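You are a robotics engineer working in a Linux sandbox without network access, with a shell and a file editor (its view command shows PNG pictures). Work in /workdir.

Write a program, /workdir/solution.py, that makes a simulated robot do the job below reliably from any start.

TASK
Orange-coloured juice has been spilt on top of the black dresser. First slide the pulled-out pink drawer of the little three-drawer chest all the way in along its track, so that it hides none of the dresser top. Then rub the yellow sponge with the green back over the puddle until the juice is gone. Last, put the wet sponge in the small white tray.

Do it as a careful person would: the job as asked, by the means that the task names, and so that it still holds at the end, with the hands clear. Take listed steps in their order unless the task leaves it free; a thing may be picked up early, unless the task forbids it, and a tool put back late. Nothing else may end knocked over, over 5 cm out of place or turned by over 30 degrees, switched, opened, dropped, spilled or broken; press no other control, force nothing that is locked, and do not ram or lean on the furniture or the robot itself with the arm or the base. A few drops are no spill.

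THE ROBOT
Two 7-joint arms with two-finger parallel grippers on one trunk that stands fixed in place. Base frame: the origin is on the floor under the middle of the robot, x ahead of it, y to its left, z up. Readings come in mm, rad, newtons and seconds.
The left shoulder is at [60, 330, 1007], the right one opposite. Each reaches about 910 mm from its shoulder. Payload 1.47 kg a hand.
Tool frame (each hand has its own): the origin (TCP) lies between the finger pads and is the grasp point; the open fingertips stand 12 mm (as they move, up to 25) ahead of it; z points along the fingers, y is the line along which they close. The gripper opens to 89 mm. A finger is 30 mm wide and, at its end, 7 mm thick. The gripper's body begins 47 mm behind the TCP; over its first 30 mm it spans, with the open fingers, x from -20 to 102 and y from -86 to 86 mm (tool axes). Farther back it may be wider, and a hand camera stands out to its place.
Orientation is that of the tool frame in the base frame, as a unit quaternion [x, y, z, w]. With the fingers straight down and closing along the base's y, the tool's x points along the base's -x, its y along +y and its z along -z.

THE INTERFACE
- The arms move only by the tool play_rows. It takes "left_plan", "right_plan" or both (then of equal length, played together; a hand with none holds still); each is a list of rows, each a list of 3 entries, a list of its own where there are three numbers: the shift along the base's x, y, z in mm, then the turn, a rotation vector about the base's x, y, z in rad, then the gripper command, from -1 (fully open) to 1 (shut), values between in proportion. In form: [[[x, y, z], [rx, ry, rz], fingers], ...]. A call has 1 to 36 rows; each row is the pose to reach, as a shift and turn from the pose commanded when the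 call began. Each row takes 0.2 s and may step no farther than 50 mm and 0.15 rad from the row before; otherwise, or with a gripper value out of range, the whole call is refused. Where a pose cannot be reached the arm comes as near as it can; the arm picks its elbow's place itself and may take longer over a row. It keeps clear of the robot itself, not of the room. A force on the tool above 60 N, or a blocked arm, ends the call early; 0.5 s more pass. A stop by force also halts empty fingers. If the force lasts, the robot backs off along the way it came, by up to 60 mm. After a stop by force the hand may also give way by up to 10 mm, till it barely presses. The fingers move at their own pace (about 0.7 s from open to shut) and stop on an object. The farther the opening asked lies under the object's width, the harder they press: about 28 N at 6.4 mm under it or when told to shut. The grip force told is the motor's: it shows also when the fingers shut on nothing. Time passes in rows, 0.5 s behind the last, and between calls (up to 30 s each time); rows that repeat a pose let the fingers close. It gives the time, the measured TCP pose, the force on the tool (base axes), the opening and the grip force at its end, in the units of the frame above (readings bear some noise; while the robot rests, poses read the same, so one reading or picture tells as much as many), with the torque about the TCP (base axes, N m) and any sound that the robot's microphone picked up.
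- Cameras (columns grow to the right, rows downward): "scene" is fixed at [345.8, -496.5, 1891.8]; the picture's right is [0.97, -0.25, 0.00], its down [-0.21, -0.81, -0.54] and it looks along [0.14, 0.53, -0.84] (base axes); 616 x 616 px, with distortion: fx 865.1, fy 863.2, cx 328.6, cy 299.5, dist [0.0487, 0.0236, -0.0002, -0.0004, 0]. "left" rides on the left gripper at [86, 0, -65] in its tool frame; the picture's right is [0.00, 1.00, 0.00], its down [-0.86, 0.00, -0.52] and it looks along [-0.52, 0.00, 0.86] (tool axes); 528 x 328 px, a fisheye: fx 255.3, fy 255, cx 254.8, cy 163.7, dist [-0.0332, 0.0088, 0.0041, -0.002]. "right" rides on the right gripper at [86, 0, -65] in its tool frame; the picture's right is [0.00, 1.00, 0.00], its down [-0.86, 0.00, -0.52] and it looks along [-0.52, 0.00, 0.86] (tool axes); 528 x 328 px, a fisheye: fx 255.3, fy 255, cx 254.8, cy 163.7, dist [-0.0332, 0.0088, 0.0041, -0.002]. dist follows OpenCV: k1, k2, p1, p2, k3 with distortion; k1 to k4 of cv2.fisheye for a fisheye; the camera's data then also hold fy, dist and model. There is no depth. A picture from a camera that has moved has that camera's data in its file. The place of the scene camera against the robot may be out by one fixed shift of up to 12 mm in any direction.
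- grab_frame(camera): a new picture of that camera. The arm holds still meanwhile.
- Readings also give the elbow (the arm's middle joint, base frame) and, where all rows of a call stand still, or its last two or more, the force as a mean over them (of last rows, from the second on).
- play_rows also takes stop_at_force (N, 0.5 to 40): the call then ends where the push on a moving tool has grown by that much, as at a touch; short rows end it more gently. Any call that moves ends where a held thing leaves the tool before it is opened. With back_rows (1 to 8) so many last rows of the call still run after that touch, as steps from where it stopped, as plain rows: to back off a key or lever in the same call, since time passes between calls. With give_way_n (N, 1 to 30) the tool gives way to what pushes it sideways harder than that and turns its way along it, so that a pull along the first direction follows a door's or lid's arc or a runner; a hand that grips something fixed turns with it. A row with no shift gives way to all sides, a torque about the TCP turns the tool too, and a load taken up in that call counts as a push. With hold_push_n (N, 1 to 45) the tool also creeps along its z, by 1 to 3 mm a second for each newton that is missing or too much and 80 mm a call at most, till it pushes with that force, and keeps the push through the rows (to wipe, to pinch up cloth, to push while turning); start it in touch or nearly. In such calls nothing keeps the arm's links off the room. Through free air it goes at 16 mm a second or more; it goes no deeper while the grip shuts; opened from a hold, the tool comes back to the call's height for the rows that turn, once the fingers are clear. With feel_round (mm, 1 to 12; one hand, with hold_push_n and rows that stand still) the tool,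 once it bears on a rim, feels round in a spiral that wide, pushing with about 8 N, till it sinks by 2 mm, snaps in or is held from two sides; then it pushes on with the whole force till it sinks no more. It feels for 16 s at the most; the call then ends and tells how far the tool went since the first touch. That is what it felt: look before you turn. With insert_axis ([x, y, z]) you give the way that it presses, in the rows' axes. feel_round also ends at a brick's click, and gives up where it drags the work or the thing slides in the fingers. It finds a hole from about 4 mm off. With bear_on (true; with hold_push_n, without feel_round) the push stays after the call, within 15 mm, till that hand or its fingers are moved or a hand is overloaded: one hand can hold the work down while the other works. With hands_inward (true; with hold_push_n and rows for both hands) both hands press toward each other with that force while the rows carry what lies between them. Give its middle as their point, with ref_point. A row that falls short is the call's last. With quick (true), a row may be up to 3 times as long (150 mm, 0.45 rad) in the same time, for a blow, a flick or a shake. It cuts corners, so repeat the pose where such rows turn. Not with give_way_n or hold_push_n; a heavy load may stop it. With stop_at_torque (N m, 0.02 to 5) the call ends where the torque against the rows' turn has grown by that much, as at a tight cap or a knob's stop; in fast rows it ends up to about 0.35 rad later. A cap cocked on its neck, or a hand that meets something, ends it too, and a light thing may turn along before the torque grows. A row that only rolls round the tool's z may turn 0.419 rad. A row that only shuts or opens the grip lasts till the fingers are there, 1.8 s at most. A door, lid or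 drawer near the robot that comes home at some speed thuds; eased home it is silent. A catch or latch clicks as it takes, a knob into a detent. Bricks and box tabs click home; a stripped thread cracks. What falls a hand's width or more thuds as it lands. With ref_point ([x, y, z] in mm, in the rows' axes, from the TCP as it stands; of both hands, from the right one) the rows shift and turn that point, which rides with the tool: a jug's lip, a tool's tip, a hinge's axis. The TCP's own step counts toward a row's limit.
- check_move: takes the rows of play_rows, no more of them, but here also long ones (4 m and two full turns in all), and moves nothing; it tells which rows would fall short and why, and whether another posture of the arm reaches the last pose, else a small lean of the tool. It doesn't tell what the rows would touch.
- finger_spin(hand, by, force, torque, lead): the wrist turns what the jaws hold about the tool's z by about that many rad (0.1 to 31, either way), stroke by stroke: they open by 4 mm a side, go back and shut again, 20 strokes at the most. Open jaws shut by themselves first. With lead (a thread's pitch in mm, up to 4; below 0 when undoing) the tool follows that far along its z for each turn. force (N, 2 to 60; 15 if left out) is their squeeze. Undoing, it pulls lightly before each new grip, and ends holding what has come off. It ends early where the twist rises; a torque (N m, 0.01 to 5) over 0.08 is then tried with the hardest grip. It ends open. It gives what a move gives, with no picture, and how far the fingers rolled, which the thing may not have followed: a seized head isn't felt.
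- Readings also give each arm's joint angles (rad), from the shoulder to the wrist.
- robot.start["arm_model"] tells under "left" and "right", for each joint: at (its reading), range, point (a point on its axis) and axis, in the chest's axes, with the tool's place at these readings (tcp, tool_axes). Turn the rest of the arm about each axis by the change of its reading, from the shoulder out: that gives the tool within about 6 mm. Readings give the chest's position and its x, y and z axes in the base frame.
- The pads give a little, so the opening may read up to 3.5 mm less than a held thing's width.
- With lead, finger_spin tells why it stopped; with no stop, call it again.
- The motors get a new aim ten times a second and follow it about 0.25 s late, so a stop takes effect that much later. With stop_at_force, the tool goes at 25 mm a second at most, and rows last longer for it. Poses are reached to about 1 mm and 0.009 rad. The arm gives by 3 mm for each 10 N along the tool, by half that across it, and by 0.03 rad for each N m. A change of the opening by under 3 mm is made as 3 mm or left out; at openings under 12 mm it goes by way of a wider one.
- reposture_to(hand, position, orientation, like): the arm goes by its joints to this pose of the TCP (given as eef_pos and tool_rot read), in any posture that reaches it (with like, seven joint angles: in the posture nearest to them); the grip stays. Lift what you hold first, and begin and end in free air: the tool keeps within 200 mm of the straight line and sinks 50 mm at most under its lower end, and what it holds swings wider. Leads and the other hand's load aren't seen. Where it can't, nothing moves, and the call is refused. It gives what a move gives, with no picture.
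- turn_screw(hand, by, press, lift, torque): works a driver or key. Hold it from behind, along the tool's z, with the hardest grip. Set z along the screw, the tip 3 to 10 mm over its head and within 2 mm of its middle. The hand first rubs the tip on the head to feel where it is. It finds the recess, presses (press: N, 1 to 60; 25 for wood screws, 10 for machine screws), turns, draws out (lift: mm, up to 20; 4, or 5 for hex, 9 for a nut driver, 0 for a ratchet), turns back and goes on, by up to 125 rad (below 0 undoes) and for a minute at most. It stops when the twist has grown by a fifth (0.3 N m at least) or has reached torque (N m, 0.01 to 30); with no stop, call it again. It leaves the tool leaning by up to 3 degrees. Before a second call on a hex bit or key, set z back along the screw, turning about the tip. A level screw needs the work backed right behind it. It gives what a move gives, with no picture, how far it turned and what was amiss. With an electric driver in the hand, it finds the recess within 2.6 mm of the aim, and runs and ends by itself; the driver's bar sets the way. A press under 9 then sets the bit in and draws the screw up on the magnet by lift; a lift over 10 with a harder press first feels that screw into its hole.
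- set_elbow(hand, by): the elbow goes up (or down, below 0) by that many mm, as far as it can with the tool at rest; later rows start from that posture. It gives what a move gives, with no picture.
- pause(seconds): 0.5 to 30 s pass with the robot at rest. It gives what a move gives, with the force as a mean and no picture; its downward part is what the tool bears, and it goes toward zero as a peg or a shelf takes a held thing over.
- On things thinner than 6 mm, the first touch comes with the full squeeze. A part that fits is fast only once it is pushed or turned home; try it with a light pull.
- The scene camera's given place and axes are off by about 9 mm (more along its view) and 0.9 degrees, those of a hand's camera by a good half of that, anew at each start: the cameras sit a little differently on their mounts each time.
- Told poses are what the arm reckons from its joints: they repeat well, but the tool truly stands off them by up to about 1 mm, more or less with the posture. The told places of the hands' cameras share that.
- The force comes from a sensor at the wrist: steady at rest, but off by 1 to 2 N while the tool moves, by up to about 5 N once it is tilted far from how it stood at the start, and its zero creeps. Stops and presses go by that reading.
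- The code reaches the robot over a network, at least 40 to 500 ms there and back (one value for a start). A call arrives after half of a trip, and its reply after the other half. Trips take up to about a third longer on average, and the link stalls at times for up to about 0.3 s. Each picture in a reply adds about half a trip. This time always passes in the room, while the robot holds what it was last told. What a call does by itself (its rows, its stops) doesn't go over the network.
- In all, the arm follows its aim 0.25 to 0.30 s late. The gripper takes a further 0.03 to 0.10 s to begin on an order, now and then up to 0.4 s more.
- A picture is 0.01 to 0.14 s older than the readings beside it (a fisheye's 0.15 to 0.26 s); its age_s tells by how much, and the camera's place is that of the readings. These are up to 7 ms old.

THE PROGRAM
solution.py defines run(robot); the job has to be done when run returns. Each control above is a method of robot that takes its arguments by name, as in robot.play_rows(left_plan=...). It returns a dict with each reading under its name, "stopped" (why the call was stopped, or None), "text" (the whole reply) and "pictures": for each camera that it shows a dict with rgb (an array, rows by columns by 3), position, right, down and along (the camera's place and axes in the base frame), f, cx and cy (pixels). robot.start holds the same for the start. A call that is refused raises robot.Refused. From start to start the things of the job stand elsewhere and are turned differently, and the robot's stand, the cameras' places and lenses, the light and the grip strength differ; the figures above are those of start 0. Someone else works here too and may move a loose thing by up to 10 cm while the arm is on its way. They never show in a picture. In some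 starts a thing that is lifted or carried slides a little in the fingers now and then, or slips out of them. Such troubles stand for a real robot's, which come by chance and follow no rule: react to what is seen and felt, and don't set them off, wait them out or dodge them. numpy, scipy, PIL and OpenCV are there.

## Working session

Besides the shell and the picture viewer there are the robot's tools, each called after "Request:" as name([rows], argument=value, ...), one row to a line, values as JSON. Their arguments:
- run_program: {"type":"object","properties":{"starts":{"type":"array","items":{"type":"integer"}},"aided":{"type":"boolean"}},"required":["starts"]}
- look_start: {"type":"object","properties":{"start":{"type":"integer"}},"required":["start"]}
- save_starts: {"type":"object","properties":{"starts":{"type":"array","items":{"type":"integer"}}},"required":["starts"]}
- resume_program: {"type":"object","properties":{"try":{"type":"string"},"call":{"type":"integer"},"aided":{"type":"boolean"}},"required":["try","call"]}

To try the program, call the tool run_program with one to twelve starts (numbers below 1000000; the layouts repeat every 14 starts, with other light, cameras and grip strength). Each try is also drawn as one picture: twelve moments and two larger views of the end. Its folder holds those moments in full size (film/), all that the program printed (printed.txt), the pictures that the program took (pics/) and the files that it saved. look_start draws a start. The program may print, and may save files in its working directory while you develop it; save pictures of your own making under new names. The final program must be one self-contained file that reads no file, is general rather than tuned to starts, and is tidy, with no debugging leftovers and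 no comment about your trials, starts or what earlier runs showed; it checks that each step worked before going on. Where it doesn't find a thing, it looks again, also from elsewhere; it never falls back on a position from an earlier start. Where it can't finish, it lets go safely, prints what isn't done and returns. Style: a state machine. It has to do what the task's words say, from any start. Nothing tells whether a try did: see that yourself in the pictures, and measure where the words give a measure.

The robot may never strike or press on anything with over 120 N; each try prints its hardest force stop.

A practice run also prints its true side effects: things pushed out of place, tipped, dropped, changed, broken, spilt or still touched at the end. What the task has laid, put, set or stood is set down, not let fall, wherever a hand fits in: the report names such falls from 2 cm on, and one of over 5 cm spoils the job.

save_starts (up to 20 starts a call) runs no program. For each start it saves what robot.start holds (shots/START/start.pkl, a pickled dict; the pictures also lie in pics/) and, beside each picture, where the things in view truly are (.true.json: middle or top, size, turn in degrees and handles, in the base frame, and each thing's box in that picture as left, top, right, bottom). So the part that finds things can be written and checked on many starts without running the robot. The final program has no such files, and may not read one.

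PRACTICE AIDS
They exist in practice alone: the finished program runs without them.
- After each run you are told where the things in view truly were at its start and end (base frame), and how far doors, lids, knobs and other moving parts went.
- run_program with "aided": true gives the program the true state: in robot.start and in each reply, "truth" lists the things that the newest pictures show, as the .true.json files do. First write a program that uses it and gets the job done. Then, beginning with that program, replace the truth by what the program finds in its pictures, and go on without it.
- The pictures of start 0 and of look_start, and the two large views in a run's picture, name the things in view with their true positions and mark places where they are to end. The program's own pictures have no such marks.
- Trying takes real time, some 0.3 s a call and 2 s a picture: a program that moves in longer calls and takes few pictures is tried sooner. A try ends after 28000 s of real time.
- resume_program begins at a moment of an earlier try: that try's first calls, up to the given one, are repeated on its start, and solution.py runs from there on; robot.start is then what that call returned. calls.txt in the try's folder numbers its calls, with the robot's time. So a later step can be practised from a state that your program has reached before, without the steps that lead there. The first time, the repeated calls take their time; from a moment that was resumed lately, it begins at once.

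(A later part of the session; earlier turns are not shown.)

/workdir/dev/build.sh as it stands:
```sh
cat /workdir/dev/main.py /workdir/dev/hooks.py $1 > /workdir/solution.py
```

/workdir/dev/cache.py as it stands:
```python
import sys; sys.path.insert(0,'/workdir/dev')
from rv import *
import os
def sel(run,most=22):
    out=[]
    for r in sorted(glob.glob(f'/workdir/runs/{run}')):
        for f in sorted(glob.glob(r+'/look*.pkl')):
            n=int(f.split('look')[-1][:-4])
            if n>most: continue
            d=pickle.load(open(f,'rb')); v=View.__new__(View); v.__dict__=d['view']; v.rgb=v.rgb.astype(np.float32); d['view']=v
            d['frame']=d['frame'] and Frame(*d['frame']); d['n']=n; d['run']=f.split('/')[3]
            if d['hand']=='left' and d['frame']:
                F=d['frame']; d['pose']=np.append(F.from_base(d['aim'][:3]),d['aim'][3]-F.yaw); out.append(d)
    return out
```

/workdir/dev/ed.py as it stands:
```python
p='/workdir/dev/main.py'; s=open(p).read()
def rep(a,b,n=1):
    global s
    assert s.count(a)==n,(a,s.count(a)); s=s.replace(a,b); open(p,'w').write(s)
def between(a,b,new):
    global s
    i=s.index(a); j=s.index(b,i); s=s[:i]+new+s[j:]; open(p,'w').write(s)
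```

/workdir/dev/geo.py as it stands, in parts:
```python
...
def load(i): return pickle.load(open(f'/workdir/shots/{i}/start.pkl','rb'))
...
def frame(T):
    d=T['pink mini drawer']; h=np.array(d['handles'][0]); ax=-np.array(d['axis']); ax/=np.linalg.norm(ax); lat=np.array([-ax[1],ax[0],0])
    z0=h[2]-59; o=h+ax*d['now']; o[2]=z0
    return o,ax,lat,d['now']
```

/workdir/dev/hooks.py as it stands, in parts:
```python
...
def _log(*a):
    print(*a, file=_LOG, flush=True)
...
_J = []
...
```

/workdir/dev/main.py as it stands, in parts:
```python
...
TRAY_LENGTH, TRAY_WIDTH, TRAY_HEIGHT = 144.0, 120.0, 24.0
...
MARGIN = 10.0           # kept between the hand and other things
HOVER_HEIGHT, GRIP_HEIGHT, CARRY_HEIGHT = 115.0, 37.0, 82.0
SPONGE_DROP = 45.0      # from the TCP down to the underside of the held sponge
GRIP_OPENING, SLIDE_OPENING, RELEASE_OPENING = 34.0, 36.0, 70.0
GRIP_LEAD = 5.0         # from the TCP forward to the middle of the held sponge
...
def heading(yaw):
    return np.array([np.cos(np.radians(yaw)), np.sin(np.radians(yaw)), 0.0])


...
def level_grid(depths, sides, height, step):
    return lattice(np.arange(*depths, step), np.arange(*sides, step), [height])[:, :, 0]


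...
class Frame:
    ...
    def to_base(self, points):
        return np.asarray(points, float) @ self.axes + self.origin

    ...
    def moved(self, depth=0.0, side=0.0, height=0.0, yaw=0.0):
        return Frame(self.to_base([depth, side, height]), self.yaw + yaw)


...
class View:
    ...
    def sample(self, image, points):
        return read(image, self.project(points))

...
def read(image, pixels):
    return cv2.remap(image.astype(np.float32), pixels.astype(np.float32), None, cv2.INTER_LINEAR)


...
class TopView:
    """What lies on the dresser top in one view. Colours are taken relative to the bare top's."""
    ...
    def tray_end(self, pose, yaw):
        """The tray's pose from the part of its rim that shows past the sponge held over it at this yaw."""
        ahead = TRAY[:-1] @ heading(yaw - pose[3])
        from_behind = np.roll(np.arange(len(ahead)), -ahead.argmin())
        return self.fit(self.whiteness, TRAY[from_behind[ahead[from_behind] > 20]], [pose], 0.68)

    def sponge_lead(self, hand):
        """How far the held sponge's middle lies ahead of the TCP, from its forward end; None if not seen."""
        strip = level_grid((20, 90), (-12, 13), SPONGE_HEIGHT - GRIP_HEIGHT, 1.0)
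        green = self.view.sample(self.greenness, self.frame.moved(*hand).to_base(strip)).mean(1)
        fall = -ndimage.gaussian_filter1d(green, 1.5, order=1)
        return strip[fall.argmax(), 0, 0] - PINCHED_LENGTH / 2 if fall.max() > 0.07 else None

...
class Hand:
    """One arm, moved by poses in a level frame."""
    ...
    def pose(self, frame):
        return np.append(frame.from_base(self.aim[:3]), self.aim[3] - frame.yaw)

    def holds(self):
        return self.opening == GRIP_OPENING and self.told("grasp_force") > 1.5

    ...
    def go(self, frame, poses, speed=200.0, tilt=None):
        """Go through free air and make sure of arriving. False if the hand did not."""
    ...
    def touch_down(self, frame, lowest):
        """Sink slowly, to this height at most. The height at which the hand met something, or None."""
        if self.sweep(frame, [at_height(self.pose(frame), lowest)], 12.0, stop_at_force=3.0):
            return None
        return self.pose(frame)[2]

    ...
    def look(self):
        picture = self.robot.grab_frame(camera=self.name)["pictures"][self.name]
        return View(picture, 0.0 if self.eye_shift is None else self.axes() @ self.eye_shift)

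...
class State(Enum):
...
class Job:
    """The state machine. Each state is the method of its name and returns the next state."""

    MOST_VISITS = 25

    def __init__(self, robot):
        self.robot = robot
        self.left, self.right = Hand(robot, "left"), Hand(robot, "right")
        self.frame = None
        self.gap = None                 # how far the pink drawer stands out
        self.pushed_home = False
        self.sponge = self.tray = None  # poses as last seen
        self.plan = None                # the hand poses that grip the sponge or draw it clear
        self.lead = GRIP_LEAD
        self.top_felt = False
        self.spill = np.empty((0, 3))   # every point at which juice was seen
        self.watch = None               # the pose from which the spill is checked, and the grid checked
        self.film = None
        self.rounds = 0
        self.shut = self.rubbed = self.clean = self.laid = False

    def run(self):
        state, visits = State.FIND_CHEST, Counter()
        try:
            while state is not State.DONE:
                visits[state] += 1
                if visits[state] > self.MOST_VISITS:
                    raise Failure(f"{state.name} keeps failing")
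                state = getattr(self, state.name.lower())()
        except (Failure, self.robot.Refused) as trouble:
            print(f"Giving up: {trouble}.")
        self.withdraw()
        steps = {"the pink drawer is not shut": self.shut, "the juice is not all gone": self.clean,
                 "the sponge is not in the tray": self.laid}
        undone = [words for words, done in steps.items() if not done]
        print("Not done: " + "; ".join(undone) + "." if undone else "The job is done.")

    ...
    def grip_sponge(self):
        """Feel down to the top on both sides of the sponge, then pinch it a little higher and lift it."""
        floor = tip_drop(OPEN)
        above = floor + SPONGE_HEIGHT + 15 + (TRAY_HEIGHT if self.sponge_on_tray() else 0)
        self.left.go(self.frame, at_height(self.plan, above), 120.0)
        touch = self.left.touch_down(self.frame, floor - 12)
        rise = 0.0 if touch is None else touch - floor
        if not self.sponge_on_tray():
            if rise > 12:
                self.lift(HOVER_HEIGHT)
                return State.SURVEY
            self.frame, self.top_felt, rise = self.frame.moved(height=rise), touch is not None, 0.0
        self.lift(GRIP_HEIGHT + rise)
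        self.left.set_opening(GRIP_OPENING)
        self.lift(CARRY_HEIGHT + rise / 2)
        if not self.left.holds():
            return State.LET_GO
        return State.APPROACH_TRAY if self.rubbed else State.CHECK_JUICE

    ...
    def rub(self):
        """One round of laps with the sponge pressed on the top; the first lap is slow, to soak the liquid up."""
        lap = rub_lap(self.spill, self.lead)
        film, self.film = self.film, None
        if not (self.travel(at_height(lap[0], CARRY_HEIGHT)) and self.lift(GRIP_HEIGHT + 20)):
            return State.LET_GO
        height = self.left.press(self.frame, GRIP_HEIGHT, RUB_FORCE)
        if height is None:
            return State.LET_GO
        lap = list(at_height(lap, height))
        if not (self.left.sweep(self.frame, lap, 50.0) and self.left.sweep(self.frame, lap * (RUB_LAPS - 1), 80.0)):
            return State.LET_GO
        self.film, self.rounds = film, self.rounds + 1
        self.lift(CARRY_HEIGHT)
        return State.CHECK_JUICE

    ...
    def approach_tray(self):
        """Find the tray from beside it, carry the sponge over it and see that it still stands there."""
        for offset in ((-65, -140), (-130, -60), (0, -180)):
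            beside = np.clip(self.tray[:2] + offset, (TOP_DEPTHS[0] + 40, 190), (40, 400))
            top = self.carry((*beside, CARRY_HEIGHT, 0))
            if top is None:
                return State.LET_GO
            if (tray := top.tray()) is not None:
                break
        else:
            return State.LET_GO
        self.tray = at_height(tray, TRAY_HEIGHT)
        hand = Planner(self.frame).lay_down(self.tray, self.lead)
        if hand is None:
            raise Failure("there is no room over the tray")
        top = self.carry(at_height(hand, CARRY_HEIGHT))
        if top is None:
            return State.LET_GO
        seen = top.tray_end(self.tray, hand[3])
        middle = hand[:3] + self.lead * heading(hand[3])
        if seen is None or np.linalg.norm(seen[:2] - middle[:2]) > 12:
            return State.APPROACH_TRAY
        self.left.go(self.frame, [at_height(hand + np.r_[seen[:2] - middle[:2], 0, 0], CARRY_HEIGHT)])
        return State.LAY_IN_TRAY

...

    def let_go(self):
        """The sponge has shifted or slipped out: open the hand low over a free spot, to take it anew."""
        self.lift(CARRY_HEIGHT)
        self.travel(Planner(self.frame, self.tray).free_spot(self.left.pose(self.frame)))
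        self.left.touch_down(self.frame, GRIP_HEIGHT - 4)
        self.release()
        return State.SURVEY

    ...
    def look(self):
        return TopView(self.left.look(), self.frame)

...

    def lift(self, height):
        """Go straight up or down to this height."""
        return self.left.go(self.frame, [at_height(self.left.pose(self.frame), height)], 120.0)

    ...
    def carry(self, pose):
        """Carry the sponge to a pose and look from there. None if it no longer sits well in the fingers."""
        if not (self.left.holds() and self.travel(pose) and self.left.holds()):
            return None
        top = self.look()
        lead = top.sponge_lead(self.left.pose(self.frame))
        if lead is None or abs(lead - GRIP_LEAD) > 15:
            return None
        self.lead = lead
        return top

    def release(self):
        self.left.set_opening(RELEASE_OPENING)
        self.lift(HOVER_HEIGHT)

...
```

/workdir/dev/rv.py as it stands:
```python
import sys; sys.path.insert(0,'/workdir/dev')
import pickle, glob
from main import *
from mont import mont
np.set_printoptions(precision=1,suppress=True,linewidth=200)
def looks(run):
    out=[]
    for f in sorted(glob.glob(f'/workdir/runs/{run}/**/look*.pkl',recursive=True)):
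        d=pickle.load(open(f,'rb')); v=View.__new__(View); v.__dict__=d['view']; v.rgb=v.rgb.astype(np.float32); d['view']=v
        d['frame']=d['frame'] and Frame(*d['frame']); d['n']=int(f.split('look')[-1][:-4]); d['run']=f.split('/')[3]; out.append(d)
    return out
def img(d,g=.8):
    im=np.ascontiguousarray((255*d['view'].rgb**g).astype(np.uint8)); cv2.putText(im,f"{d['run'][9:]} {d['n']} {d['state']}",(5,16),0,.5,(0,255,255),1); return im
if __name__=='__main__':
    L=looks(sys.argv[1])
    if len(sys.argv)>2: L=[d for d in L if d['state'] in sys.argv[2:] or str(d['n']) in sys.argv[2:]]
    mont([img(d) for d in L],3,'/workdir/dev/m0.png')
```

```bash
cd /workdir/dev && python3 - <<'E'
from ed import *
rep("115.0, 37.0, 82.0","115.0, 37.0, 88.0")
rep("self.lift(CARRY_HEIGHT + rise / 2)","self.lift(CARRY_HEIGHT)")
rep('''    MOST_VISITS = 25
''','''    MOST_VISITS = 20
    MOST_DOUBTS = 3     # after so many repeats, touch decides where a picture shows nothing clear
''')
rep('''        self.frame = None
        self.gap''','''        self.visits = Counter()
        self.frame = None
        self.gap''')
rep('''        state, visits = State.FIND_CHEST, Counter()''','''        state = State.FIND_CHEST''')
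rep('''                visits[state] += 1
                if visits[state] >''','''                self.visits[state] += 1
                if self.visits[state] >''')
between("        seen = top.tray_end(self.tray, hand[3])","    def let_go(self):",'''        miss = self.tray_miss(top)
        if miss is not None:
            self.left.go(self.frame, [self.left.pose(self.frame) + miss])
        elif self.visits[State.APPROACH_TRAY] <= self.MOST_DOUBTS:
            return State.APPROACH_TRAY
        return State.LAY_IN_TRAY

    def lay_in_tray(self):
        """Lower the sponge till something bears it, and let go if that is the tray's floor."""
        touch = self.left.touch_down(self.frame, GRIP_HEIGHT - 4)
        if not self.left.holds():
            return State.LET_GO
        below_rim = touch is None or touch < SPONGE_DROP + 0.6 * TRAY_HEIGHT
        by_touch = below_rim and self.visits[State.LAY_IN_TRAY] > self.MOST_DOUBTS
        if self.tray_miss(self.look()) is None and not by_touch:
            self.lift(CARRY_HEIGHT)
            return State.APPROACH_TRAY
        self.release()
        return State.SURVEY

''')
rep('''    def lift(self, height):''','''    def tray_miss(self, top):
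        """The small move that brings the held sponge to the tray's middle; None if the tray is not under it."""
        hand = self.left.pose(self.frame)
        seen = top.tray_end(self.tray, hand[3])
        if seen is None:
            return None
        miss = np.r_[(seen[:3] - hand[:3] - self.lead * heading(hand[3]))[:2], 0, 0]
        return miss if np.linalg.norm(miss) < 14 else None

    def lift(self, height):''')
rep('''        if lead is None or abs(lead - GRIP_LEAD) > 15:''','''        if lead is None and self.visits[State.LET_GO] >= self.MOST_DOUBTS:
            lead = GRIP_LEAD
        if lead is None or abs(lead - GRIP_LEAD) > 15:''')
E
cat > inject.py <<'E'

# ======== fault injection
_DROP = {}   # (state, visit, nth play in that visit) -> fraction of the path
_FAKE = {}   # (method, state, visit) -> shift
_N = Counter()
_play2 = Hand.play
def _pi(self, path, **o):
    j = _J[0]; key = (j.state, j.visits[State[j.state.upper()]]); _N[key] += 1
    f = _DROP.get((*key, _N[key]))
    if f is None or self.name != "left": return _play2(self, path, **o)
    k = max(1, int(round((len(path) - 2) * f))); print("DROP", end=" "); _log("DROP")
    _play2(self, path[:k]); self.opening = 75.0; _play2(self, [self.aim] * 3); self.opening = GRIP_OPENING
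    return _play2(self, path[k:] + path[-1:] * 3, **o)
Hand.play = _pi
def _fake(name):
    f = getattr(TopView, name)
    def w(self, *a):
        j = _J[0]; r = f(self, *a); s = _FAKE.get((name, j.state, j.visits[State[j.state.upper()]]))
        if s is not None and r is not None: print("FAKE", end=" "); r = r + s
        return r
    setattr(TopView, name, w)
_fake("sponge"); _fake("tray")
_run = run
def run(robot):
    import pickle
    p = np.array(robot.start["left_eef_pos"] + robot.start["right_eef_pos"] if isinstance(robot.start["left_eef_pos"], list) else np.r_[robot.start["left_eef_pos"], robot.start["right_eef_pos"]])
    n = min(_STARTS, key=lambda k: np.linalg.norm(p - _STARTS[k]))
    _DROP.update(_CASES[n][0]); _FAKE.update(_CASES[n][1]); print(n, end=" ")
    _run(robot)
E
python3 - <<'E'
import sys; sys.path.insert(0,'/workdir/dev')
from geo import *
for i in (0,14,28,1,15): print(load(i)['left_eef_pos'],load(i)['right_eef_pos'])
from cache import *
m=[]
for d in sel('01[34]*',20):
    if d['state'] in('check_juice','approach_tray'):
        t=TopView(d['view'],d['frame']); strip = level_grid((20, 90), (-12, 13), -6, 1.0)
        g=t.view.sample(t.greenness,t.frame.moved(*d['pose']).to_base(strip)).mean(1); f=-ndimage.gaussian_filter1d(g,1.5,order=1); k=f.argmax(); m.append((f[k],np.r_[f[:k-5],f[k+6:]].max()))
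m=np.array(m); print(np.sort(m[:,0])[:5].round(3).tolist(),np.sort(m[:,1])[-5:].round(3).tolist())
E
```

```text
[369.2, 129.9, 1111.4] [329.4, -626.5, 1138.3]
[379.0, 98.9, 1087.0] [342.0, -190.6, 1114.9]
[377.1, 105.0, 1127.3] [338.3, -197.0, 1186.2]
[371.7, 123.9, 1083.6] [353.6, -602.4, 1092.7]
[363.2, 146.0, 1092.9] [361.7, -149.3, 1104.4]
[0.1379999965429306, 0.1459999978542328, 0.14800000190734863, 0.14900000393390656, 0.1509999930858612] [0.06300000101327896, 0.06400000303983688, 0.0689999982714653, 0.07000000029802322, 0.07199999690055847]
```

```bash
cd /workdir/dev && python3 - <<'E'
from ed import *
rep("fall.max() > 0.07","fall.max() > 0.08")
E
cat > mkinj.py <<'E'
from geo import load
def make(cases):
    S={n:load(n)['left_eef_pos']+load(n)['right_eef_pos'] for n in cases}
    open('/workdir/dev/inj.py','w').write(f"\n_STARTS = {S}\n_CASES = {cases}\n"+open('/workdir/dev/inject.py').read())
def both(s): return {('sponge','survey',1):s,('sponge','approach_sponge',1):s}
E
python3 - <<'E'
from mkinj import *
make({16:({('check_juice',1,1):.5},{}),
17:({('rub',1,1):1.0},{}),
18:({('approach_tray',1,2):.55},{}),
19:({('approach_tray',1,2):.72},{}),
20:({('approach_tray',1,2):.38},{}),
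21:({},{('tray','approach_tray',1):(-50,-40,0,0)}),
22:({},both((30,25,0,0))),
23:({},both((30,19,0,0))),
24:({},both((85,40,0,-60))),
25:({('check_juice',1,1):.05},{}),
27:({('lay_in_tray',1,1):.05},{})})
E
sh build.sh inj.py; cd /tmp && python3 -c "
import sys; sys.path.insert(0,'/workdir'); import solution"
```

```text
(no output)
```

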